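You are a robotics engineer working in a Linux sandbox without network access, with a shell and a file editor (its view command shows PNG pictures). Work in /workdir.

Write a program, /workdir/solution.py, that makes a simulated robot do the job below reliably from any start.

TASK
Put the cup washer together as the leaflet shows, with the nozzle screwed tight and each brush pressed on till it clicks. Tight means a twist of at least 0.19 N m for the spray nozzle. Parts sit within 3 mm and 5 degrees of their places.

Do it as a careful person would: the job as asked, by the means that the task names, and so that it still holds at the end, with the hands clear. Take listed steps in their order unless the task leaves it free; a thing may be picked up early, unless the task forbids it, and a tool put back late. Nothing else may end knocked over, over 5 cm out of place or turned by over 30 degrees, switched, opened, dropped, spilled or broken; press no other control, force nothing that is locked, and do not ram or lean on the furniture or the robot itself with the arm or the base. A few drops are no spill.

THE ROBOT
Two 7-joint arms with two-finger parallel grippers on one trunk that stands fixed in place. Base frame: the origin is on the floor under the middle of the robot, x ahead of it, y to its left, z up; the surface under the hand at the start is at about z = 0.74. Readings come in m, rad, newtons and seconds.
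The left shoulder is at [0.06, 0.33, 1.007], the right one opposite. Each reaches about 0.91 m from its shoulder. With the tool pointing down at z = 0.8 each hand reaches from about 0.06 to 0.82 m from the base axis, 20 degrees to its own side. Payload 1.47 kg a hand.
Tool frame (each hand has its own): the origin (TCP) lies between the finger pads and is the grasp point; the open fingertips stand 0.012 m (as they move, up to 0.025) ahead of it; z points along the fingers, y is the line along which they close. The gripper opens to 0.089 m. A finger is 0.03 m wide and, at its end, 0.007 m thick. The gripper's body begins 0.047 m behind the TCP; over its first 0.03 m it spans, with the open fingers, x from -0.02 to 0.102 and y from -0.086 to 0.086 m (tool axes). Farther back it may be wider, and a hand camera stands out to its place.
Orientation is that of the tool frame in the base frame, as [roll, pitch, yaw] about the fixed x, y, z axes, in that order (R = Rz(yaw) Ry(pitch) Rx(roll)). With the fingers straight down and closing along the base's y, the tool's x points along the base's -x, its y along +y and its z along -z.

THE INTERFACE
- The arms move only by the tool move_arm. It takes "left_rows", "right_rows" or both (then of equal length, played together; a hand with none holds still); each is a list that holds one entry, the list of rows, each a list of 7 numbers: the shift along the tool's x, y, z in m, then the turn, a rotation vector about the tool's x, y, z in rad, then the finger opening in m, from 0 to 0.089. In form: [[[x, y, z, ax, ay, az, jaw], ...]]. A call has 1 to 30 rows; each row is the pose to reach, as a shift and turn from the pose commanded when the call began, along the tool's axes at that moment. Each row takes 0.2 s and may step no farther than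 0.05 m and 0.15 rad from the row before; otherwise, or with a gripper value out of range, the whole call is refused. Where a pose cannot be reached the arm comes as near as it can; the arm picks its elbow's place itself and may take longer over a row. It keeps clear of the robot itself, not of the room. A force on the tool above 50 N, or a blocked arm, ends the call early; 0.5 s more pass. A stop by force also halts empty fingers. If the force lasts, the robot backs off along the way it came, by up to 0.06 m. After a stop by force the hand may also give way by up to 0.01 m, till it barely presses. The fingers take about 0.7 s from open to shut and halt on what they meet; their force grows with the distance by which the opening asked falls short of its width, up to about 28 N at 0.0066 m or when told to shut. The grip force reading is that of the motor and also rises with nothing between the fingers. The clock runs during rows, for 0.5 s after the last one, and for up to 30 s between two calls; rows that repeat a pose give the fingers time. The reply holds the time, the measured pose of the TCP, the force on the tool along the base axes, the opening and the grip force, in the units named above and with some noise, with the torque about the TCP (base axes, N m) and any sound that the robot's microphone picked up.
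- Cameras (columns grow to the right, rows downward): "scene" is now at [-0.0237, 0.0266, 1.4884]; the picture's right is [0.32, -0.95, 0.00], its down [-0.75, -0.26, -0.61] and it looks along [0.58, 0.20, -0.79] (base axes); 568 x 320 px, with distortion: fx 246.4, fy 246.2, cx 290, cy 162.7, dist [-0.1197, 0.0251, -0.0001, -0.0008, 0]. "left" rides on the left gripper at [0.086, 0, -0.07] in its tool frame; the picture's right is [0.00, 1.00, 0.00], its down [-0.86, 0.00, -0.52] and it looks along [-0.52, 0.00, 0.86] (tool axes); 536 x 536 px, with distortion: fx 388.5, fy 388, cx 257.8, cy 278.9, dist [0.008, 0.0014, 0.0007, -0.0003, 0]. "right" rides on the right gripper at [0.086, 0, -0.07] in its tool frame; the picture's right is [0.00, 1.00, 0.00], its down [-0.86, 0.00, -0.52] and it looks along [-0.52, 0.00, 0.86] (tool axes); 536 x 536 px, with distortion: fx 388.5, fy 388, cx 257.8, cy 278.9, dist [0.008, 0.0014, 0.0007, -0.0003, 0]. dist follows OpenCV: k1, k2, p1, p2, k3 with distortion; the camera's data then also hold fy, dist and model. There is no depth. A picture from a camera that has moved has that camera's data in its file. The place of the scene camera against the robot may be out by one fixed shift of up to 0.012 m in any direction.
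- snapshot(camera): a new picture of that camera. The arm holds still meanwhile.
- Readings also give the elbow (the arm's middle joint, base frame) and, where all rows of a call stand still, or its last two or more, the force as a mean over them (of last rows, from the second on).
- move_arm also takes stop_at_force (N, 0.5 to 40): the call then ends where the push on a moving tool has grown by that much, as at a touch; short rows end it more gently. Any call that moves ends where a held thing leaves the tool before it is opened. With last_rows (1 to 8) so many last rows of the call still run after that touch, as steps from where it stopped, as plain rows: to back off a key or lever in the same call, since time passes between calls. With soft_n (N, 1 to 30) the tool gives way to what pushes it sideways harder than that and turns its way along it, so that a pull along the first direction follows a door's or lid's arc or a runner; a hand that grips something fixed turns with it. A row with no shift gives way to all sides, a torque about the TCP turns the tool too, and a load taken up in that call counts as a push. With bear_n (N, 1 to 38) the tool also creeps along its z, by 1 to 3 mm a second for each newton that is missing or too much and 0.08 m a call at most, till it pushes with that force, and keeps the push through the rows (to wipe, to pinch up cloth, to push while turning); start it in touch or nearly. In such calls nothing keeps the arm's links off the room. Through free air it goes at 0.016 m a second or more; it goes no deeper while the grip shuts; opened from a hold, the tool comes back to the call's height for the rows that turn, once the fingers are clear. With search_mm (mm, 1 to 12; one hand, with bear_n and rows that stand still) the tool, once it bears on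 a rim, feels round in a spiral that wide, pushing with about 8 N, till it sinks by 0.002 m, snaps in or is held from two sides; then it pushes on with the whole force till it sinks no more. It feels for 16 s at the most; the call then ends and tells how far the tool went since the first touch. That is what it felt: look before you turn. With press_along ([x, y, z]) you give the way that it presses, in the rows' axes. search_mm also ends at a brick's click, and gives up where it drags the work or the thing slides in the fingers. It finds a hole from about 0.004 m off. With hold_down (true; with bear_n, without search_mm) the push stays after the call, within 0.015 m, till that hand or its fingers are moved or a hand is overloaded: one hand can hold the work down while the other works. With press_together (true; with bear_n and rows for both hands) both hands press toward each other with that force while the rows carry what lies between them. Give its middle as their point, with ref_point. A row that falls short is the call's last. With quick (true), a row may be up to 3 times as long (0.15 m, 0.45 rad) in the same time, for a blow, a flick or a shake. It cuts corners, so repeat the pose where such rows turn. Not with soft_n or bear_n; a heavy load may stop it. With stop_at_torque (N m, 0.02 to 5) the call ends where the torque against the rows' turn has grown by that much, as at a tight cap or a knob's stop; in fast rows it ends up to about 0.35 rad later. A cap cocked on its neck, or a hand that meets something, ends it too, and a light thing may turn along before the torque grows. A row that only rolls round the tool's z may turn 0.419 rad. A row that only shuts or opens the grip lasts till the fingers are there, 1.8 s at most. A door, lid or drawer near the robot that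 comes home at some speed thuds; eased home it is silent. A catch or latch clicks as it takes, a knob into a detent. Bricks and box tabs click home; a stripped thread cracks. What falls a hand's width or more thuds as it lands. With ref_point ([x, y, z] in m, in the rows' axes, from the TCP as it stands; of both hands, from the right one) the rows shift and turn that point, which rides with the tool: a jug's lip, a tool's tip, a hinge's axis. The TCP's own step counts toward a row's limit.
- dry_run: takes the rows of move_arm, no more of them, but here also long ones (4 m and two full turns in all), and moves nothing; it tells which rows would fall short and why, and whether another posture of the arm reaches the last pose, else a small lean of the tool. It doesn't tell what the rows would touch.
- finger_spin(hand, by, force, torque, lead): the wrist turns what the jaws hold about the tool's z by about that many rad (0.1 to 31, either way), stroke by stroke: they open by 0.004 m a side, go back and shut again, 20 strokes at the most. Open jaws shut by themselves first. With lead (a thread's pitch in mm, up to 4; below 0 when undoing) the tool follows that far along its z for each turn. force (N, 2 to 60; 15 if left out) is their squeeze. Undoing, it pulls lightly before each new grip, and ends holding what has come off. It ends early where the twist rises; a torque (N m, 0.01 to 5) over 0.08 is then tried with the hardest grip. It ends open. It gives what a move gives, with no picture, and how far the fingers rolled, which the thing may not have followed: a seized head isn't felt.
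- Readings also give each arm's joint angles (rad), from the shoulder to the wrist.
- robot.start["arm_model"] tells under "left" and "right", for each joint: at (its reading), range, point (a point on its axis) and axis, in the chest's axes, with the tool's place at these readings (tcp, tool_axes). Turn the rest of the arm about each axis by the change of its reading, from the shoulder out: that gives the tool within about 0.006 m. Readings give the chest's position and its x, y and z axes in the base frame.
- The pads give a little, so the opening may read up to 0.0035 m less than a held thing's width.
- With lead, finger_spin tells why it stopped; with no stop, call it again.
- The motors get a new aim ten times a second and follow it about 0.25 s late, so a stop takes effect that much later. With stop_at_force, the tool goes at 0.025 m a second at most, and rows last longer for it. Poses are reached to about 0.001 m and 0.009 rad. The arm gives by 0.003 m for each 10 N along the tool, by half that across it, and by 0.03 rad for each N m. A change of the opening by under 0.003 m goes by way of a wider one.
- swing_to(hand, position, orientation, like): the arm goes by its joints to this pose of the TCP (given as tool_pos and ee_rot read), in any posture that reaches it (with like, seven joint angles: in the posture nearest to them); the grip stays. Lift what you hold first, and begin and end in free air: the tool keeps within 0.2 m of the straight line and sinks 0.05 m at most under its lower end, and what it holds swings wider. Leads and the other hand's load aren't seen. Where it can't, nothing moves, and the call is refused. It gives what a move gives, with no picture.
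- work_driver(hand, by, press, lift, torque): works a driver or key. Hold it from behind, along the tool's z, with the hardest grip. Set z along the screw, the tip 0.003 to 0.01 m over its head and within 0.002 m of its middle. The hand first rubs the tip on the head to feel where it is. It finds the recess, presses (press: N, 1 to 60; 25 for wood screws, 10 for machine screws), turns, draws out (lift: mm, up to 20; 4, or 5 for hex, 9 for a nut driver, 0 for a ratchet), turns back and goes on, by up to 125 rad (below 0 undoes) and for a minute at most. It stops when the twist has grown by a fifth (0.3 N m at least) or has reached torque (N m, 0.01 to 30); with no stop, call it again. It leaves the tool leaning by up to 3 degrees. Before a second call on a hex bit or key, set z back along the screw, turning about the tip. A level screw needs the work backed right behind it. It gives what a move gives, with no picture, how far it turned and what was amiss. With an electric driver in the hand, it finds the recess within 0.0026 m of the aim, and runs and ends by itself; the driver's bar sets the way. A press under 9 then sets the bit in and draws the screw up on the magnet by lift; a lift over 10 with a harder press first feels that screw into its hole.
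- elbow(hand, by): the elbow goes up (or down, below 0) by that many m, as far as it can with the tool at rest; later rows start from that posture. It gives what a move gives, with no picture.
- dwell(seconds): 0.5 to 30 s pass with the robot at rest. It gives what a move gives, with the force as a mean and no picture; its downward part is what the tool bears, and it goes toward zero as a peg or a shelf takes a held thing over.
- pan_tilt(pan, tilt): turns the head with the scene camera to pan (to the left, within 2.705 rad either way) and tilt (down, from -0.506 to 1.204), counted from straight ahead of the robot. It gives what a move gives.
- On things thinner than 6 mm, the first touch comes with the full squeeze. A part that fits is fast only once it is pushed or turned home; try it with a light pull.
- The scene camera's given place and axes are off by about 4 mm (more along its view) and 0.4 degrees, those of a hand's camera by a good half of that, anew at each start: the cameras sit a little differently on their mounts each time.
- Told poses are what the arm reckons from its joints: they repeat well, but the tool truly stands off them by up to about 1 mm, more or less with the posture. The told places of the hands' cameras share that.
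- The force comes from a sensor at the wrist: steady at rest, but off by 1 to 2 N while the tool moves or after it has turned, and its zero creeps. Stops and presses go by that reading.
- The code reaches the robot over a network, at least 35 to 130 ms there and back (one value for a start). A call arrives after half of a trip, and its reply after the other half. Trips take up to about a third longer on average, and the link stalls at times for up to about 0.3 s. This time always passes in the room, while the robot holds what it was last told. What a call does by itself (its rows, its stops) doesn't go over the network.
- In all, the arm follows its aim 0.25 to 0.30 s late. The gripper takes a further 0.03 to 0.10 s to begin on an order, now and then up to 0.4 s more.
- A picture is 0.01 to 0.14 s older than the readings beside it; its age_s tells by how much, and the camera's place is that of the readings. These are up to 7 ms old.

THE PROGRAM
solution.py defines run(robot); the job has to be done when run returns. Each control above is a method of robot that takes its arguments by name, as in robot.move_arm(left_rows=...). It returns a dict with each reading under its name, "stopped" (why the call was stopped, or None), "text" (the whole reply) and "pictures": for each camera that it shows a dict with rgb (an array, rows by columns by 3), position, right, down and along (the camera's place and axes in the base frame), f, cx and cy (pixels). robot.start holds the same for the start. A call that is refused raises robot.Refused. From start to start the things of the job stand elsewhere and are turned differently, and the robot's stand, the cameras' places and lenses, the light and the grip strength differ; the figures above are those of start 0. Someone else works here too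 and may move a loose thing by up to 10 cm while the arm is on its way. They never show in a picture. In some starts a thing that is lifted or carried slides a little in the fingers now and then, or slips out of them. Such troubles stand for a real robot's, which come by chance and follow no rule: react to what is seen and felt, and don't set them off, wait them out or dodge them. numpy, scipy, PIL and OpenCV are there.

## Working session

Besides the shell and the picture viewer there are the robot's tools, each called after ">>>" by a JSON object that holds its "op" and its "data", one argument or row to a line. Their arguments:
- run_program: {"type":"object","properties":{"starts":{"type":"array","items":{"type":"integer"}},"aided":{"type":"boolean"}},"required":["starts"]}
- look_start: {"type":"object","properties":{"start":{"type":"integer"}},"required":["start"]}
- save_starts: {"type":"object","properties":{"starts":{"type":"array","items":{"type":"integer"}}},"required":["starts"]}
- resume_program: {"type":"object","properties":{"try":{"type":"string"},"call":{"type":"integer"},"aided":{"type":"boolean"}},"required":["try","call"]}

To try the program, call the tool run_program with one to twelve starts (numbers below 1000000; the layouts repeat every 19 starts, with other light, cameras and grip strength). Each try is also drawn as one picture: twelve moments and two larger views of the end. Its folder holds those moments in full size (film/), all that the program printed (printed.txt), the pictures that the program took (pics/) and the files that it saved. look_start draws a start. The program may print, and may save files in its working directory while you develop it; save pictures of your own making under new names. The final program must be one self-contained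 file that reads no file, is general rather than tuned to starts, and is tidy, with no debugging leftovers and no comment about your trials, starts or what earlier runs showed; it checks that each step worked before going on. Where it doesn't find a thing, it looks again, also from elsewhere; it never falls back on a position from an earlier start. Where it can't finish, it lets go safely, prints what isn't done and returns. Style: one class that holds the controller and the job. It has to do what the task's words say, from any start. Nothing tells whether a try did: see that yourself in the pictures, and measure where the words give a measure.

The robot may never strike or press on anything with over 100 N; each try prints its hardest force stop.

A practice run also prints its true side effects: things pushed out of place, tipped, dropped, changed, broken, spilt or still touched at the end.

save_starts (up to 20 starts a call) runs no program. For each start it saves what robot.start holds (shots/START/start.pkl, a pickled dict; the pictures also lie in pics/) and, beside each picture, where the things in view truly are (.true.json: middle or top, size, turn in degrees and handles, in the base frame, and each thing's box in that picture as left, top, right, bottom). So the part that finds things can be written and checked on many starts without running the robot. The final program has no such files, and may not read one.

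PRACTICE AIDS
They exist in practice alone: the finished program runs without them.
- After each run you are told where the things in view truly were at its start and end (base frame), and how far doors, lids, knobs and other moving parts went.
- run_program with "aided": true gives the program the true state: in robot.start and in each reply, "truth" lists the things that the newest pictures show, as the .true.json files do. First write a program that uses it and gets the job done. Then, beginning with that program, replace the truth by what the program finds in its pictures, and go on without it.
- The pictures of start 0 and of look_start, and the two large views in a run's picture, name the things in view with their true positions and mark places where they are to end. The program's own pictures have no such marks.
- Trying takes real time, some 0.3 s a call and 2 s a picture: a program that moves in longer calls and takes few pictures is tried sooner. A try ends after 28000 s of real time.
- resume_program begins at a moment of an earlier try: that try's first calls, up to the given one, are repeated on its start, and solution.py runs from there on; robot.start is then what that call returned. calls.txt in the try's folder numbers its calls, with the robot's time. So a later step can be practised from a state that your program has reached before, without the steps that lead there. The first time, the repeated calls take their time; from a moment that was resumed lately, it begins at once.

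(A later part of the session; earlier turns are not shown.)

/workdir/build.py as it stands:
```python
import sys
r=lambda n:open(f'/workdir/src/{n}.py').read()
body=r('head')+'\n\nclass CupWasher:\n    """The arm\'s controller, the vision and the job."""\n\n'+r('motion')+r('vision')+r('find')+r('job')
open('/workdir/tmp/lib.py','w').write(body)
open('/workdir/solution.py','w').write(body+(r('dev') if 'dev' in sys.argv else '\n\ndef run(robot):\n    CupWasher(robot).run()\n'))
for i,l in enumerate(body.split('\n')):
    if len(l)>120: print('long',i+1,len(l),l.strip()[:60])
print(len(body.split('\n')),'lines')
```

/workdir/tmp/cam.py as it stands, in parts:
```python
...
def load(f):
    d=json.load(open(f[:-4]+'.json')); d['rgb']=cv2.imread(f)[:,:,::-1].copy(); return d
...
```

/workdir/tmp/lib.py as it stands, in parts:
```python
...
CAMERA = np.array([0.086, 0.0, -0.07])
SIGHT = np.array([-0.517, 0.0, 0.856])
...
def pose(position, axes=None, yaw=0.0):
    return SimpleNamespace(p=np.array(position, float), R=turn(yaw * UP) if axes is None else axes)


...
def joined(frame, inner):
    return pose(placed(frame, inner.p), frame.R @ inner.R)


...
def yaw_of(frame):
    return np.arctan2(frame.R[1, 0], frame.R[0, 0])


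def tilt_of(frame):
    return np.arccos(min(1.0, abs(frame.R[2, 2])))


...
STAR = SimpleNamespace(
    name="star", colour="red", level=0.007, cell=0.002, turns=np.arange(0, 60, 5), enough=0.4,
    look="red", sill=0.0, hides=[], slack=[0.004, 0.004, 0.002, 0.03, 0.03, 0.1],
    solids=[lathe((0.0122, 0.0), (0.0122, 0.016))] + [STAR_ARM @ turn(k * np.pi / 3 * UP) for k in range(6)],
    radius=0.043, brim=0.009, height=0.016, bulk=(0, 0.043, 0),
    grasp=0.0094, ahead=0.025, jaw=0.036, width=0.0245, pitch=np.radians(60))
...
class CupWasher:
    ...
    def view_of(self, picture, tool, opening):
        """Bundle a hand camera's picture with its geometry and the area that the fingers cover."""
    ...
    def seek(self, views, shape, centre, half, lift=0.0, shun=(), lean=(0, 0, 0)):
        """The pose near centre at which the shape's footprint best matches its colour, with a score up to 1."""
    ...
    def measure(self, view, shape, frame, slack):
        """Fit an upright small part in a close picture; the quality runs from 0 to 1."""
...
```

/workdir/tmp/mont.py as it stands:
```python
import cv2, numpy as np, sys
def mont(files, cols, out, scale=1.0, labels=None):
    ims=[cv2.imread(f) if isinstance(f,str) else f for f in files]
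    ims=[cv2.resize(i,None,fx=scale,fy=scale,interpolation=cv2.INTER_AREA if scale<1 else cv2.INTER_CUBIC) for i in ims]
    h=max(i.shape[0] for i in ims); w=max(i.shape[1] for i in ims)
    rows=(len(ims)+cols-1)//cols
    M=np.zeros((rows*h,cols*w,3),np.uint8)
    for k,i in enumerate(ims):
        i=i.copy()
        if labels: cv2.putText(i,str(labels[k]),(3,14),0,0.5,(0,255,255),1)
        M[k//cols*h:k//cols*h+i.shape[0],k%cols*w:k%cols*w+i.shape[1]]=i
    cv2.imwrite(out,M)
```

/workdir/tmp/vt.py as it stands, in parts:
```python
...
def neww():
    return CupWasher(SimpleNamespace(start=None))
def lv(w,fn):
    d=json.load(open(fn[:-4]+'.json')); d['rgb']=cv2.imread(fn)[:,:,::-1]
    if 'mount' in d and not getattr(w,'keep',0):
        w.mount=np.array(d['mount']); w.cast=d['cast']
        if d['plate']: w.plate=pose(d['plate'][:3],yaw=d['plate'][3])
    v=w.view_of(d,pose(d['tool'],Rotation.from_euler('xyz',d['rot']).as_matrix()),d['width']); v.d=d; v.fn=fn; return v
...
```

>>> {"op": "run_program", "data": {
  "starts": [1012,1013,1014,1015,1016,1017,1018,20481,37777,512345,77001,903210],
  "aided": false
}}

```text
start 1012: the program ran to its end; ended at 457 s after 198 calls; force stops 0; side effects: none; picture: runs/034_start1012/film.png
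truly, at the start (base frame, m): round strainer middle [0.348, 0.4, 0.748], turned 38.0 degrees; rinser star middle [0.401, 0.262, 0.748], turned -6.0 degrees; spray nozzle middle [0.649, -0.12, 0.751], turned -45.0 degrees; short brush middle [0.471, 0.003, 0.818], turned 94.0 degrees; tall brush middle [0.646, 0.014, 0.836], turned 94.0 degrees; short brush middle [0.559, 0.009, 0.818], turned 94.0 degrees; brush rest middle [0.559, 0.009, 0.755], turned -86.0 degrees; red line plug middle [0.6, -0.233, 0.748], turned -18.0 degrees; cup washer leaflet middle [0.814, 0.191, 0.873], turned -94.0 degrees
truly, at the end (base frame, m): round strainer middle [0.575, 0.304, 0.768], turned 36.0 degrees; rinser star middle [0.575, 0.303, 0.784], turned -30.0 degrees; spray nozzle middle [0.575, 0.303, 0.803], turned 43.0 degrees; short brush middle [0.575, 0.099, 0.819], turned 0.0 degrees; tall brush middle [0.575, 0.157, 0.836], turned 90.0 degrees; short brush middle [0.575, 0.215, 0.819], turned -180.0 degrees; brush rest middle [0.559, 0.009, 0.755], turned -86.0 degrees; cup washer leaflet middle [0.814, 0.191, 0.873], turned -94.0 degrees
Setback: the star is not seated on the post.
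The cup washer is put together.

start 1013: the program ran to its end; ended at 490 s after 196 calls; force stops 0; side effects: none; picture: runs/034_start1013/film.png
truly, at the start (base frame, m): round strainer middle [0.423, 0.481, 0.748], turned 73.0 degrees; rinser star middle [0.519, 0.255, 0.748], turned -5.0 degrees; spray nozzle middle [0.419, 0.253, 0.751], turned 69.0 degrees; short brush middle [0.429, 0.074, 0.818], turned 95.0 degrees; tall brush middle [0.604, 0.088, 0.836], turned 95.0 degrees; short brush middle [0.516, 0.081, 0.818], turned 95.0 degrees; brush rest middle [0.516, 0.081, 0.755], turned -85.0 degrees; red line plug middle [0.65, -0.133, 0.748], turned -18.0 degrees; blue line plug middle [0.704, -0.133, 0.748], turned -18.0 degrees; yellow line plug middle [0.758, -0.133, 0.748], turned -18.0 degrees
truly, at the end (base frame, m): round strainer middle [0.625, 0.403, 0.768], turned 75.0 degrees; rinser star middle [0.625, 0.404, 0.784], turned -30.0 degrees; spray nozzle middle [0.625, 0.403, 0.803], turned 68.0 degrees; short brush middle [0.625, 0.199, 0.819], turned 10.0 degrees; tall brush middle [0.625, 0.257, 0.836], turned 90.0 degrees; short brush middle [0.625, 0.315, 0.819], turned 180.0 degrees; cup washer leaflet middle [0.847, 0.329, 0.873], turned -79.0 degrees; brush rest middle [0.516, 0.081, 0.755], turned -85.0 degrees
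The cup washer is put together.

start 1014: the program ran to its end; ended at 448 s after 180 calls; force stops 0; side effects: none; picture: runs/034_start1014/film.png
truly, at the start (base frame, m): round strainer middle [0.459, 0.38, 0.748], turned 106.0 degrees; rinser star middle [0.501, 0.2, 0.748], turned 3.0 degrees; spray nozzle middle [0.408, 0.23, 0.751], turned 123.0 degrees; short brush middle [0.531, -0.01, 0.818], turned 110.0 degrees; tall brush middle [0.697, 0.049, 0.836], turned 110.0 degrees; short brush middle [0.614, 0.019, 0.818], turned 110.0 degrees; brush rest middle [0.614, 0.019, 0.755], turned -70.0 degrees; red line plug middle [0.65, -0.183, 0.748], turned -18.0 degrees; blue line plug middle [0.704, -0.183, 0.748], turned -18.0 degrees
truly, at the end (base frame, m): round strainer middle [0.625, 0.353, 0.768], turned 105.0 degrees; rinser star middle [0.625, 0.353, 0.784], turned 30.0 degrees; spray nozzle middle [0.625, 0.353, 0.803], turned 78.0 degrees; short brush middle [0.625, 0.149, 0.819], turned 19.0 degrees; tall brush middle [0.625, 0.207, 0.836], turned 110.0 degrees; short brush middle [0.625, 0.265, 0.819], turned -160.0 degrees; brush rest middle [0.614, 0.019, 0.755], turned -70.0 degrees
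The cup washer is put together.

start 1015: the program ran to its end; ended at 452 s after 192 calls; force stops 0; side effects: none; picture: runs/034_start1015/film.png
truly, at the start (base frame, m): round strainer middle [0.455, 0.487, 0.748], turned 27.0 degrees; rinser star middle [0.457, 0.296, 0.748], turned -96.0 degrees; spray nozzle middle [0.579, -0.057, 0.751], turned 40.0 degrees; short brush middle [0.483, 0.125, 0.818], turned 78.0 degrees; tall brush middle [0.655, 0.088, 0.836], turned 78.0 degrees; short brush middle [0.569, 0.106, 0.818], turned 78.0 degrees; brush rest middle [0.569, 0.106, 0.755], turned -102.0 degrees; red line plug middle [0.65, -0.133, 0.748], turned -18.0 degrees; blue line plug middle [0.704, -0.133, 0.748], turned -18.0 degrees; yellow line plug middle [0.758, -0.133, 0.748], turned -18.0 degrees; white line plug middle [0.812, -0.133, 0.748], turned -18.0 degrees
truly, at the end (base frame, m): round strainer middle [0.625, 0.404, 0.768], turned 23.0 degrees; rinser star middle [0.625, 0.404, 0.784], turned -90.0 degrees; spray nozzle middle [0.625, 0.403, 0.803], turned 8.0 degrees; short brush middle [0.625, 0.199, 0.819], turned -10.0 degrees; tall brush middle [0.625, 0.257, 0.836], turned 81.0 degrees; short brush middle [0.625, 0.315, 0.819], turned 171.0 degrees; brush rest middle [0.569, 0.106, 0.755], turned -102.0 degrees; cup washer leaflet middle [0.848, 0.35, 0.873], turned -87.0 degrees
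Setback: the strainer slipped out of the fingers.
The cup washer is put together.

start 1016: the program ran to its end; ended at 458 s after 198 calls; force stops 0; side effects: none; picture: runs/034_start1016/film.png
truly, at the start (base frame, m): round strainer middle [0.423, 0.431, 0.748], turned 143.0 degrees; rinser star middle [0.433, 0.288, 0.748], turned -82.0 degrees; spray nozzle middle [0.351, 0.112, 0.751], turned 167.0 degrees; short brush middle [0.428, 0.028, 0.818], turned 65.0 degrees; tall brush middle [0.588, -0.046, 0.836], turned 65.0 degrees; short brush middle [0.508, -0.009, 0.818], turned 65.0 degrees; brush rest middle [0.508, -0.009, 0.755], turned -115.0 degrees; cup washer leaflet middle [0.773, 0.28, 0.873], turned -94.0 degrees; red line plug middle [0.6, -0.183, 0.748], turned -18.0 degrees; blue line plug middle [0.654, -0.183, 0.748], turned -18.0 degrees
truly, at the end (base frame, m): round strainer middle [0.575, 0.354, 0.768], turned 143.0 degrees; rinser star middle [0.575, 0.354, 0.784], turned -90.0 degrees; spray nozzle middle [0.575, 0.353, 0.803], turned 154.0 degrees; short brush middle [0.575, 0.149, 0.819], turned -20.0 degrees; tall brush middle [0.575, 0.207, 0.836], turned 60.0 degrees; short brush middle [0.575, 0.265, 0.819], turned 150.0 degrees; cup washer leaflet middle [0.773, 0.28, 0.873], turned -94.0 degrees
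Setback: the star is not seated on the post.
The cup washer is put together.

start 1017: the program ran to its end; ended at 448 s after 183 calls; force stops 0; side effects: none; picture: runs/034_start1017/film.png
truly, at the start (base frame, m): round strainer middle [0.473, 0.403, 0.748], turned -56.0 degrees; rinser star middle [0.443, 0.203, 0.748], turned -36.0 degrees; spray nozzle middle [0.689, 0.011, 0.751], turned 34.0 degrees; short brush middle [0.41, 0.011, 0.818], turned 90.0 degrees; tall brush middle [0.586, 0.011, 0.836], turned 90.0 degrees; short brush middle [0.498, 0.011, 0.818], turned 90.0 degrees; brush rest middle [0.498, 0.011, 0.755], turned -90.0 degrees
truly, at the end (base frame, m): round strainer middle [0.625, 0.303, 0.768], turned -56.0 degrees; rinser star middle [0.624, 0.303, 0.784], turned -30.0 degrees; spray nozzle middle [0.625, 0.303, 0.803], turned 41.0 degrees; short brush middle [0.625, 0.099, 0.819], turned 0.0 degrees; tall brush middle [0.625, 0.157, 0.836], turned 90.0 degrees; short brush middle [0.625, 0.215, 0.819], turned 180.0 degrees; brush rest middle [0.498, 0.011, 0.755], turned -90.0 degrees; cup washer leaflet middle [0.875, 0.222, 0.873], turned -95.0 degrees
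The cup washer is put together.

start 1018: the program ran to its end; ended at 479 s after 202 calls; force stops 0; side effects: none; picture: runs/034_start1018/film.png
truly, at the start (base frame, m): round strainer middle [0.515, 0.404, 0.748], turned -22.0 degrees; rinser star middle [0.485, 0.267, 0.748], turned 67.0 degrees; spray nozzle middle [0.657, 0.065, 0.751], turned 24.0 degrees; short brush middle [0.568, -0.032, 0.818], turned 95.0 degrees; tall brush middle [0.743, -0.016, 0.836], turned 95.0 degrees; short brush middle [0.655, -0.024, 0.818], turned 95.0 degrees; brush rest middle [0.655, -0.024, 0.755], turned -85.0 degrees; red line plug middle [0.7, -0.183, 0.748], turned -18.0 degrees; blue line plug middle [0.754, -0.183, 0.748], turned -18.0 degrees
truly, at the end (base frame, m): round strainer middle [0.675, 0.354, 0.768], turned -29.0 degrees; rinser star middle [0.675, 0.353, 0.784], turned 90.0 degrees; spray nozzle middle [0.675, 0.353, 0.803], turned 22.0 degrees; short brush middle [0.675, 0.149, 0.819], turned 10.0 degrees; tall brush middle [0.675, 0.207, 0.836], turned 100.0 degrees; short brush middle [0.675, 0.265, 0.819], turned -169.0 degrees; cup washer leaflet middle [0.902, 0.281, 0.873], turned -92.0 degrees
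Setback: the strainer slipped out of the fingers.
The cup washer is put together.

start 20481: the program ran to its end; ended at 431 s after 185 calls; force stops 0; side effects: none; picture: runs/034_start20481/film.png
truly, at the start (base frame, m): round strainer middle [0.379, 0.456, 0.748], turned -76.0 degrees; rinser star middle [0.344, 0.285, 0.748], turned 131.0 degrees; spray nozzle middle [0.333, 0.164, 0.751], turned 151.0 degrees; short brush middle [0.375, 0.048, 0.818], turned 64.0 degrees; tall brush middle [0.533, -0.03, 0.836], turned 64.0 degrees; short brush middle [0.454, 0.009, 0.818], turned 64.0 degrees; brush rest middle [0.454, 0.009, 0.755], turned -116.0 degrees; red line plug middle [0.55, -0.183, 0.748], turned -18.0 degrees; blue line plug middle [0.604, -0.183, 0.748], turned -18.0 degrees; yellow line plug middle [0.658, -0.183, 0.748], turned -18.0 degrees; white line plug middle [0.712, -0.183, 0.748], turned -18.0 degrees; cup washer leaflet middle [0.766, 0.275, 0.873], turned -79.0 degrees
truly, at the end (base frame, m): round strainer middle [0.525, 0.353, 0.768], turned -75.0 degrees; rinser star middle [0.525, 0.353, 0.784], turned 150.0 degrees; spray nozzle middle [0.525, 0.353, 0.803], turned 168.0 degrees; short brush middle [0.525, 0.149, 0.819], turned -34.0 degrees; tall brush middle [0.525, 0.207, 0.836], turned 60.0 degrees; short brush middle [0.525, 0.265, 0.819], turned 145.0 degrees; cup washer leaflet middle [0.766, 0.275, 0.873], turned -79.0 degrees; brush rest middle [0.454, 0.009, 0.755], turned -116.0 degrees
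The cup washer is put together.

start 37777: the program ran to its end; ended at 446 s after 183 calls; force stops 0; side effects: none; picture: runs/034_start37777/film.png
truly, at the start (base frame, m): round strainer middle [0.348, 0.4, 0.748], turned 38.0 degrees; rinser star middle [0.401, 0.262, 0.748], turned -6.0 degrees; spray nozzle middle [0.649, -0.12, 0.751], turned -45.0 degrees; short brush middle [0.471, 0.003, 0.818], turned 94.0 degrees; tall brush middle [0.646, 0.014, 0.836], turned 94.0 degrees; short brush middle [0.559, 0.009, 0.818], turned 94.0 degrees; brush rest middle [0.559, 0.009, 0.755], turned -86.0 degrees; red line plug middle [0.6, -0.233, 0.748], turned -18.0 degrees; blue line plug middle [0.654, -0.233, 0.748], turned -18.0 degrees; yellow line plug middle [0.708, -0.233, 0.748], turned -18.0 degrees; white line plug middle [0.762, -0.233, 0.748], turned -18.0 degrees
truly, at the end (base frame, m): round strainer middle [0.575, 0.303, 0.768], turned 28.0 degrees; rinser star middle [0.575, 0.303, 0.784], turned -32.0 degrees; spray nozzle middle [0.575, 0.303, 0.803], turned 42.0 degrees; short brush middle [0.575, 0.099, 0.819], turned 0.0 degrees; tall brush middle [0.575, 0.157, 0.836], turned 90.0 degrees; short brush middle [0.575, 0.215, 0.819], turned -180.0 degrees; brush rest middle [0.559, 0.009, 0.755], turned -86.0 degrees; cup washer leaflet middle [0.814, 0.191, 0.873], turned -94.0 degrees
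The cup washer is put together.

start 512345: the program ran to its end; ended at 438 s after 181 calls; force stops 0; side effects: none; picture: runs/034_start512345/film.png
truly, at the start (base frame, m): round strainer middle [0.473, 0.403, 0.748], turned -56.0 degrees; rinser star middle [0.443, 0.203, 0.748], turned -36.0 degrees; spray nozzle middle [0.689, 0.011, 0.751], turned 34.0 degrees; short brush middle [0.41, 0.011, 0.818], turned 90.0 degrees; tall brush middle [0.586, 0.011, 0.836], turned 90.0 degrees; short brush middle [0.498, 0.011, 0.818], turned 90.0 degrees; brush rest middle [0.498, 0.011, 0.755], turned -90.0 degrees; red line plug middle [0.65, -0.233, 0.748], turned -18.0 degrees; blue line plug middle [0.704, -0.233, 0.748], turned -18.0 degrees; yellow line plug middle [0.758, -0.233, 0.748], turned -18.0 degrees; white line plug middle [0.812, -0.233, 0.748], turned -18.0 degrees
truly, at the end (base frame, m): round strainer middle [0.624, 0.303, 0.768], turned -56.0 degrees; rinser star middle [0.625, 0.304, 0.784], turned -30.0 degrees; spray nozzle middle [0.625, 0.303, 0.803], turned 33.0 degrees; short brush middle [0.625, 0.099, 0.819], turned 0.0 degrees; tall brush middle [0.625, 0.157, 0.836], turned 90.0 degrees; short brush middle [0.625, 0.215, 0.819], turned 180.0 degrees; brush rest middle [0.498, 0.011, 0.755], turned -90.0 degrees; cup washer leaflet middle [0.875, 0.222, 0.873], turned -95.0 degrees
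The cup washer is put together.

start 77001: the program ran to its end; ended at 439 s after 184 calls; force stops 0; side effects: none; picture: runs/034_start77001/film.png
truly, at the start (base frame, m): round strainer middle [0.456, 0.526, 0.748], turned 45.0 degrees; rinser star middle [0.467, 0.299, 0.748], turned -57.0 degrees; spray nozzle middle [0.543, 0.203, 0.751], turned -99.0 degrees; short brush middle [0.41, 0.078, 0.818], turned 79.0 degrees; tall brush middle [0.583, 0.045, 0.836], turned 79.0 degrees; short brush middle [0.497, 0.061, 0.818], turned 79.0 degrees; brush rest middle [0.497, 0.061, 0.755], turned -101.0 degrees
truly, at the end (base frame, m): round strainer middle [0.625, 0.403, 0.768], turned 46.0 degrees; rinser star middle [0.624, 0.403, 0.784], turned -30.0 degrees; spray nozzle middle [0.625, 0.403, 0.803], turned -23.0 degrees; short brush middle [0.625, 0.199, 0.819], turned -11.0 degrees; tall brush middle [0.625, 0.257, 0.836], turned 80.0 degrees; short brush middle [0.625, 0.315, 0.819], turned 170.0 degrees; cup washer leaflet middle [0.87, 0.263, 0.873], turned -103.0 degrees; brush rest middle [0.497, 0.061, 0.755], turned -101.0 degrees
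The cup washer is put together.

start 903210: the program ran to its end; ended at 444 s after 187 calls; force stops 0; side effects: none; picture: runs/034_start903210/film.png
truly, at the start (base frame, m): round strainer middle [0.459, 0.38, 0.748], turned 106.0 degrees; rinser star middle [0.501, 0.201, 0.748], turned 3.0 degrees; spray nozzle middle [0.408, 0.23, 0.751], turned 123.0 degrees; short brush middle [0.531, -0.01, 0.818], turned 110.0 degrees; tall brush middle [0.697, 0.049, 0.836], turned 110.0 degrees; short brush middle [0.614, 0.02, 0.818], turned 110.0 degrees
truly, at the end (base frame, m): round strainer middle [0.625, 0.354, 0.768], turned 106.0 degrees; rinser star middle [0.625, 0.354, 0.784], turned 29.0 degrees; spray nozzle middle [0.625, 0.353, 0.803], turned 79.0 degrees; short brush middle [0.625, 0.149, 0.819], turned 20.0 degrees; tall brush middle [0.625, 0.207, 0.836], turned 110.0 degrees; short brush middle [0.625, 0.265, 0.819], turned -160.0 degrees; brush rest middle [0.614, 0.02, 0.755], turned -70.0 degrees
The cup washer is put together.
```

```bash
cd /workdir && python build.py dev && ls runs/034_start1012/pics | head -60 | tr '\n' ' '
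```

```text
1374 lines
000_left.json 000_left.png 000_right.json 000_right.png 000_scene.json 000_scene.png 008_left.json 008_left.png 010_left.json 010_left.png 014_left.json 014_left.png 017_left.json 017_left.png 020_left.json 020_left.png 024_left.json 024_left.png 028_left.json 028_left.png 030_left.json 030_left.png 033_left.json 033_left.png 037_left.json 037_left.png 039_left.json 039_left.png 045_left.json 045_left.png 049_left.json 049_left.png 055_left.json 055_left.png 059_left.json 059_left.png 061_left.json 061_left.png 067_left.json 067_left.png 071_left.json 071_left.png 078_left.json 078_left.png 082_left.json 082_left.png 084_left.json 084_left.png 090_left.json 090_left.png 094_left.json 094_left.png 100_left.json 100_left.png 104_left.json 104_left.png 106_left.json 106_left.png 112_left.json 112_left.png 
```

>>> {"op": "run_program", "data": {
  "starts": [1012,1016],
  "aided": true
}}

```text
start 1012: the program ran to its end; ended at 467 s after 206 calls; force stops 0; side effects: none; picture: runs/035_start1012/film.png
truly, at the start (base frame, m): round strainer middle [0.348, 0.4, 0.748], turned 38.0 degrees; rinser star middle [0.401, 0.262, 0.748], turned -6.0 degrees; spray nozzle middle [0.649, -0.12, 0.751], turned -45.0 degrees; short brush middle [0.471, 0.003, 0.818], turned 94.0 degrees; tall brush middle [0.646, 0.014, 0.836], turned 94.0 degrees; short brush middle [0.559, 0.009, 0.818], turned 94.0 degrees; brush rest middle [0.559, 0.009, 0.755], turned -86.0 degrees; red line plug middle [0.6, -0.233, 0.748], turned -18.0 degrees; cup washer leaflet middle [0.814, 0.191, 0.873], turned -94.0 degrees
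truly, at the end (base frame, m): round strainer middle [0.575, 0.303, 0.768], turned 36.0 degrees; rinser star middle [0.575, 0.303, 0.784], turned -31.0 degrees; spray nozzle middle [0.575, 0.303, 0.803], turned 42.0 degrees; short brush middle [0.575, 0.099, 0.819], turned 0.0 degrees; tall brush middle [0.575, 0.157, 0.836], turned 90.0 degrees; short brush middle [0.575, 0.215, 0.819], turned -180.0 degrees; brush rest middle [0.559, 0.009, 0.755], turned -86.0 degrees; cup washer leaflet middle [0.814, 0.191, 0.873], turned -94.0 degrees
The cup washer is put together.
elbow 0.163 J5 0.39 t 467 pics 39 swings 6 star pecks 5 []

start 1016: the program ran to its end; ended at 442 s after 190 calls; force stops 0; side effects: none; picture: runs/035_start1016/film.png
truly, at the start (base frame, m): round strainer middle [0.423, 0.431, 0.748], turned 143.0 degrees; rinser star middle [0.433, 0.288, 0.748], turned -82.0 degrees; spray nozzle middle [0.351, 0.112, 0.751], turned 167.0 degrees; short brush middle [0.428, 0.028, 0.818], turned 65.0 degrees; tall brush middle [0.588, -0.046, 0.836], turned 65.0 degrees; short brush middle [0.508, -0.009, 0.818], turned 65.0 degrees; brush rest middle [0.508, -0.009, 0.755], turned -115.0 degrees; cup washer leaflet middle [0.773, 0.28, 0.873], turned -94.0 degrees; red line plug middle [0.6, -0.183, 0.748], turned -18.0 degrees; blue line plug middle [0.654, -0.183, 0.748], turned -18.0 degrees
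truly, at the end (base frame, m): round strainer middle [0.575, 0.354, 0.768], turned 143.0 degrees; rinser star middle [0.574, 0.353, 0.784], turned -90.0 degrees; spray nozzle middle [0.575, 0.353, 0.803], turned 162.0 degrees; short brush middle [0.575, 0.149, 0.819], turned -20.0 degrees; tall brush middle [0.575, 0.207, 0.836], turned 70.0 degrees; short brush middle [0.575, 0.265, 0.819], turned 145.0 degrees; cup washer leaflet middle [0.773, 0.28, 0.873], turned -94.0 degrees
The cup washer is put together.
elbow 0.209 J5 0.22 t 442 pics 40 swings 8 star pecks 0 []
```

```bash
cd /workdir && cat tmp/vt.py | head -50; grep -n -E "STEP put_on_post star|peck|inserted star|done=.* star|held star|release rinser|release star" runs/035_start1012/log.txt | cut -c1-200; for s in 1012 1016; do grep snapshot runs/034_start$s/calls.txt | tr '\n' ';' | sed 's/ s snapshot//g'; echo; done
```

```text
import sys,glob,json,pickle,os; sys.path.insert(0,'/workdir/tmp')
from mont import *
exec(open('/workdir/tmp/lib.py').read())
np.set_printoptions(precision=2,suppress=True,linewidth=170)
RUNS=sorted(glob.glob('/workdir/runs/009*')+glob.glob('/workdir/runs/010*'))
def neww():
    return CupWasher(SimpleNamespace(start=None))
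def lv(w,fn):
    d=json.load(open(fn[:-4]+'.json')); d['rgb']=cv2.imread(fn)[:,:,::-1]
    if 'mount' in d and not getattr(w,'keep',0):
        w.mount=np.array(d['mount']); w.cast=d['cast']
        if d['plate']: w.plate=pose(d['plate'][:3],yaw=d['plate'][3])
    v=w.view_of(d,pose(d['tool'],Rotation.from_euler('xyz',d['rot']).as_matrix()),d['width']); v.d=d; v.fn=fn; return v
def vs(w,r,tag): return [lv(w,f) for f in sorted(glob.glob(f'{r}/d*_{tag}.png'))]
def tr(v,name,near=None):
    c=[t for t in v.d['truth'] if name in t['name']]
    if near is not None: c.sort(key=lambda t:np.linalg.norm(np.array(t['centre'][:2])-near[:2]))
    return c[0] if c else None
def draw(w,v,shape,frame,covers=(),half=None,k=2,look=False):
    pts,n,found,st=w.edges(v,shape,frame,covers,3); px=w.project(v,placed(frame,pts))
    im=np.uint8(255*(v.rgb[:,:,::-1]/255)**0.7) if not look else cv2.cvtColor(np.uint8(np.clip(w.look(v,shape.look),0,1)*200),cv2.COLOR_GRAY2BGR)
    o=np.zeros(2) if half is None else np.round(w.project(v,frame.p+[0,0,0.008]))-half
    sz=536 if half is None else 2*half
    im=cv2.warpAffine(np.ascontiguousarray(im),np.array([[k,0,-o[0]*k],[0,k,-o[1]*k]],float),(int(sz*k),int(sz*k)),flags=cv2.INTER_CUBIC)
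    for p,f,s in zip(px,found,st):
        cv2.circle(im,tuple(np.int32((p-o)*k*16)),10,(0,255,0),-1,cv2.LINE_AA,4)
        if s>0.3: cv2.circle(im,tuple(np.int32((f-o)*k*16)),10,(255,0,255),-1,cv2.LINE_AA,4)
    return im
def show(r,ks,cols=4,scale=0.7):
    f=[glob.glob(f'{r}/d%03d_*.png'%k)[0] for k in ks]
    mont([cv2.imread(x)[::-1,::-1] for x in f],cols,'/workdir/tmp/a.png',scale,[x.split('/')[-1] for x in f])
64:  74.2 STEP put_on_post star
69:  78.3 inspect 0.0031 done=False star [0.402  0.2626 0.7411] yaw 53.7 tilt 1.2 q 0.90 s -1.00 ('err', array([1.2, 0.7, 1.1]), -6.0, 0)
72:  80.0 inspect 0.0004 done=False star [0.4024 0.2624 0.7401] yaw 53.7 tilt 0.8 q 0.91 s -1.00 ('err', array([1.5, 0.5, 0.1]), -6.0, 0)
78:  86.5 held star [0.4025 0.263  0.7712] yaw 53.5 tilt 1.2 q 0.75 s -1.00 ('err', array([0.6, 0.1, 0.2]), -6.0, 0)
83:  90.7 held star [0.5754 0.3024 0.8143] yaw 29.9 tilt 0.4 q 0.77 s -1.00 ('err', array([ 0.4, -1.5, -0.7]), -30.0, 1)
86:  94.9    peck [ 0.3 -0.1 25.4]
89:  99.7    peck [ 2.6  0.6 27.1]
92: 104.3    peck [ 1.1  1.8 27.1]
95: 109.0    peck [-0.8  1.5 26.8]
98: 114.2    peck [-0.6 -0.5 25.1]
100: 120.8 inserted star [-0.4 -1.8 -0.7] tool [-1.6 -1. ] F [2.0, 0.5, 1.0]
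101: 120.8    release star [-0.0004 -0.0019  0.0433] T0 tool hd 111 tilt 0 F [2.0, 0.5, 1.0] J [0.086, 0.354, -0.031, 2.066, 0.007, 0.705, 1.993]
104: 123.6 inspect 0.0000 done=True star [0.5755 0.302  0.7761] yaw 29.2 tilt 1.9 q 0.86 s -1.00 ('err', array([ 0.7, -0.8,  0.1]), -31.0, 0)
6 11.8;8 13.5;11 18.2;13 24.9;16 28.6;19 33.4;22 38.1;24 41.3;26 44.3;29 50.3;31 52.0;36 58.7;39 63.1;44 73.2;47 77.2;49 78.8;54 85.2;57 89.4;63 97.6;66 100.3;68 102.0;73 108.5;76 111.2;81 119.8;84 127.0;86 128.8;91 135.6;94 143.0;100 150.2;148 346.2;151 350.8;153 356.0;167 385.4;169 390.6;183 421.4;185 426.8;198 456.7;
6 12.0;8 14.0;11 18.7;14 26.6;16 29.3;19 34.3;22 39.2;24 42.4;26 45.5;29 51.1;31 52.7;33 54.4;38 61.1;41 65.3;46 75.4;49 79.3;51 81.1;56 87.8;59 91.9;64 100.4;67 103.2;69 104.8;74 111.6;77 114.3;82 123.2;85 129.3;87 130.9;92 137.6;95 142.9;100 149.1;148 347.6;151 353.0;153 357.8;167 388.0;169 392.5;183 424.0;185 428.6;198 458.4;
```

```bash
cd /workdir && cat > tmp/t48.py <<'EOF'
exec(open('/workdir/tmp/vt.py').read())
ims=[];names=[]
for s in (1012,1016):
    r=f'/workdir/runs/034_start{s}'; ref=sorted(glob.glob(f'/workdir/runs/035_start{s}/d*star_inspect.png'))[-1]
    w=neww(); lv(w,ref)
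    fs=sorted(glob.glob(r+'/pics/*_left.png'))[1:]
    for f in fs[16:23]:
        d=json.load(open(f[:-4]+'.json')); d['rgb']=cv2.imread(f)[:,:,::-1]
        if 'f' not in d: print(d.keys())
        A=np.array([d['right'],d['down'],d['along']])
        y=A[0]; C=np.array([[0,1,0],[-0.856,0,-0.517],SIGHT]); R=A.T@C; u,_,vv=np.linalg.svd(R); R=u@vv
        tool=pose(np.array(d['position'])-R@CAMERA,R)
        v=w.view_of(d,tool,0.044)
        seat=joined(w.plate,pose([0,0,0.036]))
        found=w.seek([v],STAR,seat.p,0.08,0.036)
        m=w.measure(v,STAR,found,np.array(STAR.slack)*[1,1,0.3,1,1,1])
        print(s,f[-12:],np.round(tool.p-w.plate.p,3),'score %.2f'%found.score,(m.p-seat.p)*1000,'tilt %.1f yaw %.1f q %.2f'%(np.degrees(tilt_of(m)),np.degrees(yaw_of(m)),m.quality))
        ims.append(cv2.imread(f)[::-1,::-1]); names.append(f'{s} '+f[-12:])
mont(ims,7,'/workdir/tmp/a.png',0.45,names)
EOF
python tmp/t48.py
```

```text
1012 067_left.png [-0.17 -0.04  0.07] score -0.03 [80. 80.  0.] tilt 0.0 yaw 5.0 q 0.00
1012 071_left.png [-0.   -0.    0.11] score 0.43 [ 12.28 -27.63   0.23] tilt 3.9 yaw 28.5 q 0.33
1012 078_left.png [ 0.   -0.    0.16] score 0.84 [ 0.39 -1.16 -0.02] tilt 1.5 yaw 27.3 q 0.84
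1012 082_left.png [ 0.   -0.    0.15] score 0.84 [ 0.17 -1.2  -0.04] tilt 1.4 yaw 27.4 q 0.82
1012 084_left.png [ 0.  -0.   0.1] score 0.82 [ 0.13 -0.98 -0.02] tilt 1.5 yaw 26.8 q 0.74
1012 090_left.png [ 0.   -0.    0.11] score 0.45 [ 13.85 -28.14   0.32] tilt 2.6 yaw 27.0 q 0.27
1012 094_left.png [ 0.   -0.    0.11] score 0.45 [ 17.19 -28.52   0.19] tilt 3.1 yaw 29.5 q 0.25
1016 063_left.png [-0.14 -0.07  0.06] score -0.02 [-82.24 -77.85  -0.05] tilt 0.3 yaw 38.6 q 0.02
1016 069_left.png [-0.14 -0.07  0.07] score -0.01 [-80. -80.   0.] tilt 0.0 yaw 35.0 q 0.00
1016 073_left.png [ 0.   -0.    0.11] score 0.48 [ -2.69 -30.56   0.04] tilt 3.3 yaw 30.4 q 0.28
1016 079_left.png [0.   0.   0.15] score 0.88 [ 0.44 -0.95  0.24] tilt 2.0 yaw 24.9 q 0.82
1016 083_left.png [-0.   -0.    0.15] score 0.88 [ 0.38 -0.98  0.28] tilt 2.0 yaw 24.9 q 0.83
1016 085_left.png [ 0.  -0.   0.1] score 0.73 [ 0.25 -1.01  0.25] tilt 1.0 yaw 24.9 q 0.74
1016 091_left.png [ 0.   -0.    0.11] score 0.44 [ -3.26 -29.3    0.19] tilt 4.5 yaw 27.8 q 0.27
```

```bash
cd /workdir && python build.py && cmp solution.py tmp/solution_033.py && echo same
```

```text
1374 lines
same
```

>>> {"op": "run_program", "data": {
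  "starts": [2001,2002,2003,2004,2005,2006,2007,2008,2009,2010,2011,2012],
  "aided": false
}}

```text
start 2001: the program ran to its end; ended at 433 s after 181 calls; force stops 0; side effects: none; picture: runs/036_start2001/film.png
truly, at the start (base frame, m): round strainer middle [0.423, 0.481, 0.748], turned 73.0 degrees; rinser star middle [0.519, 0.255, 0.748], turned -5.0 degrees; spray nozzle middle [0.419, 0.253, 0.751], turned 69.0 degrees; short brush middle [0.429, 0.074, 0.818], turned 95.0 degrees; tall brush middle [0.604, 0.088, 0.836], turned 95.0 degrees; short brush middle [0.516, 0.081, 0.818], turned 95.0 degrees; brush rest middle [0.516, 0.081, 0.755], turned -85.0 degrees
truly, at the end (base frame, m): round strainer middle [0.625, 0.403, 0.768], turned 85.0 degrees; rinser star middle [0.625, 0.403, 0.784], turned -30.0 degrees; spray nozzle middle [0.625, 0.403, 0.803], turned 75.0 degrees; short brush middle [0.625, 0.199, 0.819], turned 10.0 degrees; tall brush middle [0.625, 0.257, 0.836], turned 90.0 degrees; short brush middle [0.625, 0.315, 0.819], turned -180.0 degrees; cup washer leaflet middle [0.847, 0.329, 0.873], turned -79.0 degrees; brush rest middle [0.516, 0.081, 0.755], turned -85.0 degrees
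The cup washer is put together.

start 2002: the program ran to its end; ended at 543 s after 210 calls; force stops 0; side effects: none; picture: runs/036_start2002/film.png
truly, at the start (base frame, m): round strainer middle [0.459, 0.38, 0.748], turned 106.0 degrees; rinser star middle [0.501, 0.201, 0.748], turned 3.0 degrees; spray nozzle middle [0.408, 0.23, 0.751], turned 123.0 degrees; short brush middle [0.531, -0.01, 0.818], turned 110.0 degrees; tall brush middle [0.697, 0.049, 0.836], turned 110.0 degrees; short brush middle [0.614, 0.02, 0.818], turned 110.0 degrees; brush rest middle [0.614, 0.02, 0.755], turned -70.0 degrees; red line plug middle [0.65, -0.183, 0.748], turned -18.0 degrees
truly, at the end (base frame, m): round strainer middle [0.625, 0.354, 0.768], turned 105.0 degrees; rinser star middle [0.625, 0.354, 0.784], turned 29.0 degrees; spray nozzle middle [0.625, 0.353, 0.803], turned 79.0 degrees; short brush middle [0.625, 0.149, 0.819], turned 20.0 degrees; tall brush middle [0.625, 0.207, 0.836], turned 110.0 degrees; short brush middle [0.625, 0.265, 0.819], turned -160.0 degrees; brush rest middle [0.614, 0.02, 0.755], turned -70.0 degrees
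The cup washer is put together.

start 2003: the program ran to its end; ended at 439 s after 182 calls; force stops 0; side effects: none; picture: runs/036_start2003/film.png
truly, at the start (base frame, m): round strainer middle [0.455, 0.487, 0.748], turned 27.0 degrees; rinser star middle [0.457, 0.296, 0.748], turned -96.0 degrees; spray nozzle middle [0.579, -0.057, 0.751], turned 40.0 degrees; short brush middle [0.483, 0.125, 0.818], turned 78.0 degrees; tall brush middle [0.655, 0.088, 0.836], turned 78.0 degrees; short brush middle [0.569, 0.106, 0.818], turned 78.0 degrees; brush rest middle [0.569, 0.106, 0.755], turned -102.0 degrees; red line plug middle [0.65, -0.133, 0.748], turned -18.0 degrees; blue line plug middle [0.704, -0.133, 0.748], turned -18.0 degrees
truly, at the end (base frame, m): round strainer middle [0.625, 0.404, 0.768], turned 27.0 degrees; rinser star middle [0.625, 0.403, 0.784], turned -90.0 degrees; spray nozzle middle [0.625, 0.403, 0.803], turned 6.0 degrees; short brush middle [0.625, 0.199, 0.819], turned -10.0 degrees; tall brush middle [0.625, 0.257, 0.836], turned 80.0 degrees; short brush middle [0.625, 0.315, 0.819], turned 170.0 degrees; brush rest middle [0.569, 0.106, 0.755], turned -102.0 degrees; cup washer leaflet middle [0.848, 0.35, 0.873], turned -87.0 degrees
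The cup washer is put together.

start 2004: the program ran to its end; ended at 546 s after 195 calls; force stops 0; side effects: none; picture: runs/036_start2004/film.png
truly, at the start (base frame, m): round strainer middle [0.423, 0.431, 0.748], turned 143.0 degrees; rinser star middle [0.433, 0.288, 0.748], turned -82.0 degrees; spray nozzle middle [0.351, 0.112, 0.751], turned 167.0 degrees; short brush middle [0.428, 0.028, 0.818], turned 65.0 degrees; tall brush middle [0.588, -0.046, 0.836], turned 65.0 degrees; short brush middle [0.508, -0.009, 0.818], turned 65.0 degrees; brush rest middle [0.508, -0.009, 0.755], turned -115.0 degrees; red line plug middle [0.6, -0.183, 0.748], turned -18.0 degrees; blue line plug middle [0.654, -0.183, 0.748], turned -18.0 degrees; yellow line plug middle [0.708, -0.183, 0.748], turned -18.0 degrees
truly, at the end (base frame, m): round strainer middle [0.575, 0.354, 0.768], turned 143.0 degrees; rinser star middle [0.575, 0.353, 0.784], turned -92.0 degrees; spray nozzle middle [0.575, 0.353, 0.803], turned 135.0 degrees; short brush middle [0.575, 0.149, 0.819], turned -20.0 degrees; tall brush middle [0.575, 0.207, 0.836], turned 70.0 degrees; short brush middle [0.575, 0.265, 0.819], turned 150.0 degrees; cup washer leaflet middle [0.773, 0.28, 0.873], turned -94.0 degrees
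The cup washer is put together.

start 2005: the program ran to its end; ended at 487 s after 187 calls; force stops 0; side effects: none; picture: runs/036_start2005/film.png
truly, at the start (base frame, m): round strainer middle [0.473, 0.403, 0.748], turned -56.0 degrees; rinser star middle [0.443, 0.203, 0.748], turned -36.0 degrees; spray nozzle middle [0.689, 0.011, 0.751], turned 34.0 degrees; short brush middle [0.41, 0.011, 0.818], turned 90.0 degrees; tall brush middle [0.586, 0.011, 0.836], turned 90.0 degrees; short brush middle [0.498, 0.011, 0.818], turned 90.0 degrees; brush rest middle [0.498, 0.011, 0.755], turned -90.0 degrees; red line plug middle [0.65, -0.233, 0.748], turned -18.0 degrees; blue line plug middle [0.704, -0.233, 0.748], turned -18.0 degrees
truly, at the end (base frame, m): round strainer middle [0.625, 0.303, 0.768], turned -56.0 degrees; rinser star middle [0.625, 0.304, 0.784], turned -31.0 degrees; spray nozzle middle [0.625, 0.303, 0.803], turned 68.0 degrees; short brush middle [0.625, 0.099, 0.819], turned 6.0 degrees; tall brush middle [0.625, 0.157, 0.836], turned 90.0 degrees; short brush middle [0.625, 0.215, 0.819], turned -180.0 degrees; brush rest middle [0.498, 0.011, 0.755], turned -90.0 degrees; cup washer leaflet middle [0.875, 0.222, 0.873], turned -95.0 degrees
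The cup washer is put together.

start 2006: the program ran to its end; ended at 450 s after 187 calls; force stops 0; side effects: none; picture: runs/036_start2006/film.png
truly, at the start (base frame, m): round strainer middle [0.515, 0.404, 0.748], turned -22.0 degrees; rinser star middle [0.485, 0.267, 0.748], turned 67.0 degrees; spray nozzle middle [0.657, 0.065, 0.751], turned 24.0 degrees; short brush middle [0.568, -0.032, 0.818], turned 95.0 degrees; tall brush middle [0.743, -0.016, 0.836], turned 95.0 degrees; short brush middle [0.655, -0.024, 0.818], turned 95.0 degrees; brush rest middle [0.655, -0.024, 0.755], turned -85.0 degrees; red line plug middle [0.7, -0.183, 0.748], turned -18.0 degrees; blue line plug middle [0.754, -0.183, 0.748], turned -18.0 degrees
truly, at the end (base frame, m): round strainer middle [0.675, 0.354, 0.768], turned -20.0 degrees; rinser star middle [0.675, 0.354, 0.784], turned 90.0 degrees; spray nozzle middle [0.675, 0.353, 0.803], turned 0.0 degrees; short brush middle [0.675, 0.149, 0.819], turned 14.0 degrees; tall brush middle [0.675, 0.207, 0.836], turned 99.0 degrees; short brush middle [0.675, 0.265, 0.819], turned -180.0 degrees; cup washer leaflet middle [0.902, 0.28, 0.873], turned -92.0 degrees
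The cup washer is put together.

start 2007: the program ran to its end; ended at 455 s after 189 calls; force stops 0; side effects: none; picture: runs/036_start2007/film.png
truly, at the start (base frame, m): round strainer middle [0.387, 0.377, 0.748], turned 65.0 degrees; rinser star middle [0.455, 0.213, 0.748], turned -25.0 degrees; spray nozzle middle [0.367, 0.173, 0.751], turned -92.0 degrees; short brush middle [0.426, 0.076, 0.818], turned 76.0 degrees; tall brush middle [0.597, 0.034, 0.836], turned 76.0 degrees; short brush middle [0.511, 0.055, 0.818], turned 76.0 degrees; brush rest middle [0.511, 0.055, 0.755], turned -104.0 degrees; red line plug middle [0.6, -0.183, 0.748], turned -18.0 degrees; blue line plug middle [0.654, -0.183, 0.748], turned -18.0 degrees; yellow line plug middle [0.708, -0.183, 0.748], turned -18.0 degrees; white line plug middle [0.762, -0.183, 0.748], turned -18.0 degrees; cup washer leaflet middle [0.79, 0.282, 0.873], turned -99.0 degrees
truly, at the end (base frame, m): round strainer middle [0.576, 0.353, 0.768], turned 64.0 degrees; rinser star middle [0.575, 0.353, 0.784], turned -30.0 degrees; spray nozzle middle [0.575, 0.353, 0.803], turned -107.0 degrees; short brush middle [0.575, 0.149, 0.819], turned -10.0 degrees; tall brush middle [0.575, 0.207, 0.836], turned 80.0 degrees; short brush middle [0.575, 0.265, 0.819], turned 172.0 degrees; cup washer leaflet middle [0.79, 0.282, 0.873], turned -99.0 degrees; brush rest middle [0.511, 0.055, 0.755], turned -104.0 degrees
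The cup washer is put together.

start 2008: the program ran to its end; ended at 439 s after 181 calls; force stops 0; side effects: none; picture: runs/036_start2008/film.png
truly, at the start (base frame, m): round strainer middle [0.456, 0.526, 0.748], turned 45.0 degrees; rinser star middle [0.467, 0.299, 0.748], turned -57.0 degrees; spray nozzle middle [0.544, 0.203, 0.751], turned -99.0 degrees; short brush middle [0.41, 0.078, 0.818], turned 79.0 degrees; tall brush middle [0.583, 0.044, 0.836], turned 79.0 degrees; short brush middle [0.497, 0.061, 0.818], turned 79.0 degrees; brush rest middle [0.497, 0.061, 0.755], turned -101.0 degrees; red line plug middle [0.65, -0.133, 0.748], turned -18.0 degrees; blue line plug middle [0.704, -0.133, 0.748], turned -18.0 degrees; yellow line plug middle [0.758, -0.133, 0.748], turned -18.0 degrees
truly, at the end (base frame, m): round strainer middle [0.625, 0.402, 0.768], turned 46.0 degrees; rinser star middle [0.625, 0.403, 0.784], turned -31.0 degrees; spray nozzle middle [0.625, 0.403, 0.803], turned -22.0 degrees; short brush middle [0.625, 0.199, 0.819], turned -10.0 degrees; tall brush middle [0.625, 0.257, 0.836], turned 80.0 degrees; short brush middle [0.625, 0.315, 0.819], turned 170.0 degrees; cup washer leaflet middle [0.871, 0.263, 0.873], turned -103.0 degrees; brush rest middle [0.497, 0.061, 0.755], turned -101.0 degrees
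The cup washer is put together.

start 2009: the program ran to its end; ended at 443 s after 186 calls; force stops 0; side effects: none; picture: runs/036_start2009/film.png
truly, at the start (base frame, m): round strainer middle [0.481, 0.41, 0.748], turned -113.0 degrees; rinser star middle [0.45, 0.209, 0.748], turned 60.0 degrees; spray nozzle middle [0.571, 0.19, 0.751], turned -154.0 degrees; short brush middle [0.55, 0.007, 0.818], turned 76.0 degrees; tall brush middle [0.721, -0.035, 0.836], turned 76.0 degrees; short brush middle [0.635, -0.014, 0.818], turned 76.0 degrees
truly, at the end (base frame, m): round strainer middle [0.674, 0.353, 0.768], turned -110.0 degrees; rinser star middle [0.675, 0.354, 0.784], turned 30.0 degrees; spray nozzle middle [0.675, 0.353, 0.803], turned -88.0 degrees; short brush middle [0.675, 0.149, 0.819], turned -10.0 degrees; tall brush middle [0.675, 0.207, 0.836], turned 80.0 degrees; short brush middle [0.675, 0.265, 0.819], turned 170.0 degrees
The cup washer is put together.

start 2010: the program ran to its end; ended at 474 s after 194 calls; force stops 0; side effects: none; picture: runs/036_start2010/film.png
truly, at the start (base frame, m): round strainer middle [0.462, 0.385, 0.748], turned 111.0 degrees; rinser star middle [0.5, 0.209, 0.748], turned 30.0 degrees; spray nozzle middle [0.398, 0.156, 0.751], turned -165.0 degrees; short brush middle [0.475, 0.015, 0.818], turned 63.0 degrees; tall brush middle [0.632, -0.066, 0.836], turned 63.0 degrees; short brush middle [0.553, -0.026, 0.818], turned 63.0 degrees; brush rest middle [0.553, -0.026, 0.755], turned -117.0 degrees; red line plug middle [0.65, -0.233, 0.748], turned -18.0 degrees
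truly, at the end (base frame, m): round strainer middle [0.625, 0.303, 0.768], turned 129.0 degrees; rinser star middle [0.625, 0.303, 0.784], turned 30.0 degrees; spray nozzle middle [0.625, 0.303, 0.803], turned -88.0 degrees; short brush middle [0.625, 0.099, 0.819], turned -31.0 degrees; tall brush middle [0.625, 0.157, 0.836], turned 60.0 degrees; short brush middle [0.625, 0.215, 0.819], turned 150.0 degrees; brush rest middle [0.553, -0.026, 0.755], turned -117.0 degrees; cup washer leaflet middle [0.878, 0.187, 0.873], turned -97.0 degrees
Setback: the strainer slipped out of the fingers.
The cup washer is put together.

start 2011: the program ran to its end; ended at 490 s after 185 calls; force stops 0; side effects: none; picture: runs/036_start2011/film.png
truly, at the start (base frame, m): round strainer middle [0.531, 0.532, 0.748], turned 2.0 degrees; rinser star middle [0.506, 0.331, 0.748], turned 76.0 degrees; spray nozzle middle [0.451, 0.492, 0.751], turned 88.0 degrees; short brush middle [0.579, 0.056, 0.818], turned 102.0 degrees; tall brush middle [0.751, 0.094, 0.836], turned 102.0 degrees; short brush middle [0.665, 0.075, 0.818], turned 102.0 degrees; brush rest middle [0.665, 0.075, 0.755], turned -78.0 degrees; red line plug middle [0.7, -0.083, 0.748], turned -18.0 degrees; blue line plug middle [0.754, -0.083, 0.748], turned -18.0 degrees; yellow line plug middle [0.808, -0.083, 0.748], turned -18.0 degrees
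truly, at the end (base frame, m): round strainer middle [0.675, 0.454, 0.768], turned 2.0 degrees; rinser star middle [0.675, 0.454, 0.784], turned 89.0 degrees; spray nozzle middle [0.675, 0.453, 0.803], turned 63.0 degrees; short brush middle [0.675, 0.249, 0.819], turned 9.0 degrees; tall brush middle [0.675, 0.307, 0.836], turned 100.0 degrees; short brush middle [0.675, 0.365, 0.819], turned -170.0 degrees; cup washer leaflet middle [0.877, 0.392, 0.873], turned -96.0 degrees
The cup washer is put together.

start 2012: the program ran to its end; ended at 483 s after 187 calls; force stops 0; side effects: none; picture: runs/036_start2012/film.png
truly, at the start (base frame, m): round strainer middle [0.45, 0.414, 0.748], turned 16.0 degrees; rinser star middle [0.492, 0.281, 0.748], turned 126.0 degrees; spray nozzle middle [0.401, 0.166, 0.751], turned 48.0 degrees; short brush middle [0.439, 0.043, 0.818], turned 83.0 degrees; tall brush middle [0.614, 0.023, 0.836], turned 83.0 degrees; short brush middle [0.526, 0.033, 0.818], turned 83.0 degrees; brush rest middle [0.526, 0.033, 0.755], turned -97.0 degrees; red line plug middle [0.65, -0.183, 0.748], turned -18.0 degrees; blue line plug middle [0.704, -0.183, 0.748], turned -18.0 degrees; yellow line plug middle [0.758, -0.183, 0.748], turned -18.0 degrees
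truly, at the end (base frame, m): round strainer middle [0.625, 0.353, 0.768], turned 17.0 degrees; rinser star middle [0.624, 0.353, 0.784], turned 149.0 degrees; spray nozzle middle [0.625, 0.353, 0.803], turned 15.0 degrees; short brush middle [0.625, 0.149, 0.819], turned -12.0 degrees; tall brush middle [0.625, 0.207, 0.836], turned 79.0 degrees; short brush middle [0.625, 0.265, 0.819], turned 170.0 degrees; cup washer leaflet middle [0.834, 0.267, 0.873], turned -87.0 degrees; brush rest middle [0.526, 0.033, 0.755], turned -97.0 degrees
The cup washer is put together.
```

```bash
cd /workdir && python - <<'EOF'
import glob,cv2,numpy as np
ims=[]
for r in sorted(glob.glob('runs/036_*')):
    f=sorted(glob.glob(r+'/pics/*_left.png'))[-1]; im=cv2.imread(f)[::-1,::-1].copy()
    im=cv2.resize(im,(330,330),interpolation=cv2.INTER_AREA); cv2.putText(im,r[-4:],(4,18),0,0.6,(0,255,255),2); ims.append(im)
cv2.imwrite('tmp/a.png',np.vstack([np.hstack(ims[i:i+4]) for i in (0,4,8)]))
EOF
cat runs/03[346]_*/printed.txt | sort | uniq -c; cmp solution.py runs/036_start2012/solution.py && echo "final == tested"; tail -5 solution.py; grep -c "^class " solution.py
```

```text
      2 Setback: the nozzle slipped out of the fingers.
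      2 Setback: the star is not seated on the post.
      3 Setback: the strainer slipped out of the fingers.
     36 The cup washer is put together.
final == tested
            print(f"The hand stays where it is: {setback}.")


def run(robot):
    CupWasher(robot).run()
1
```

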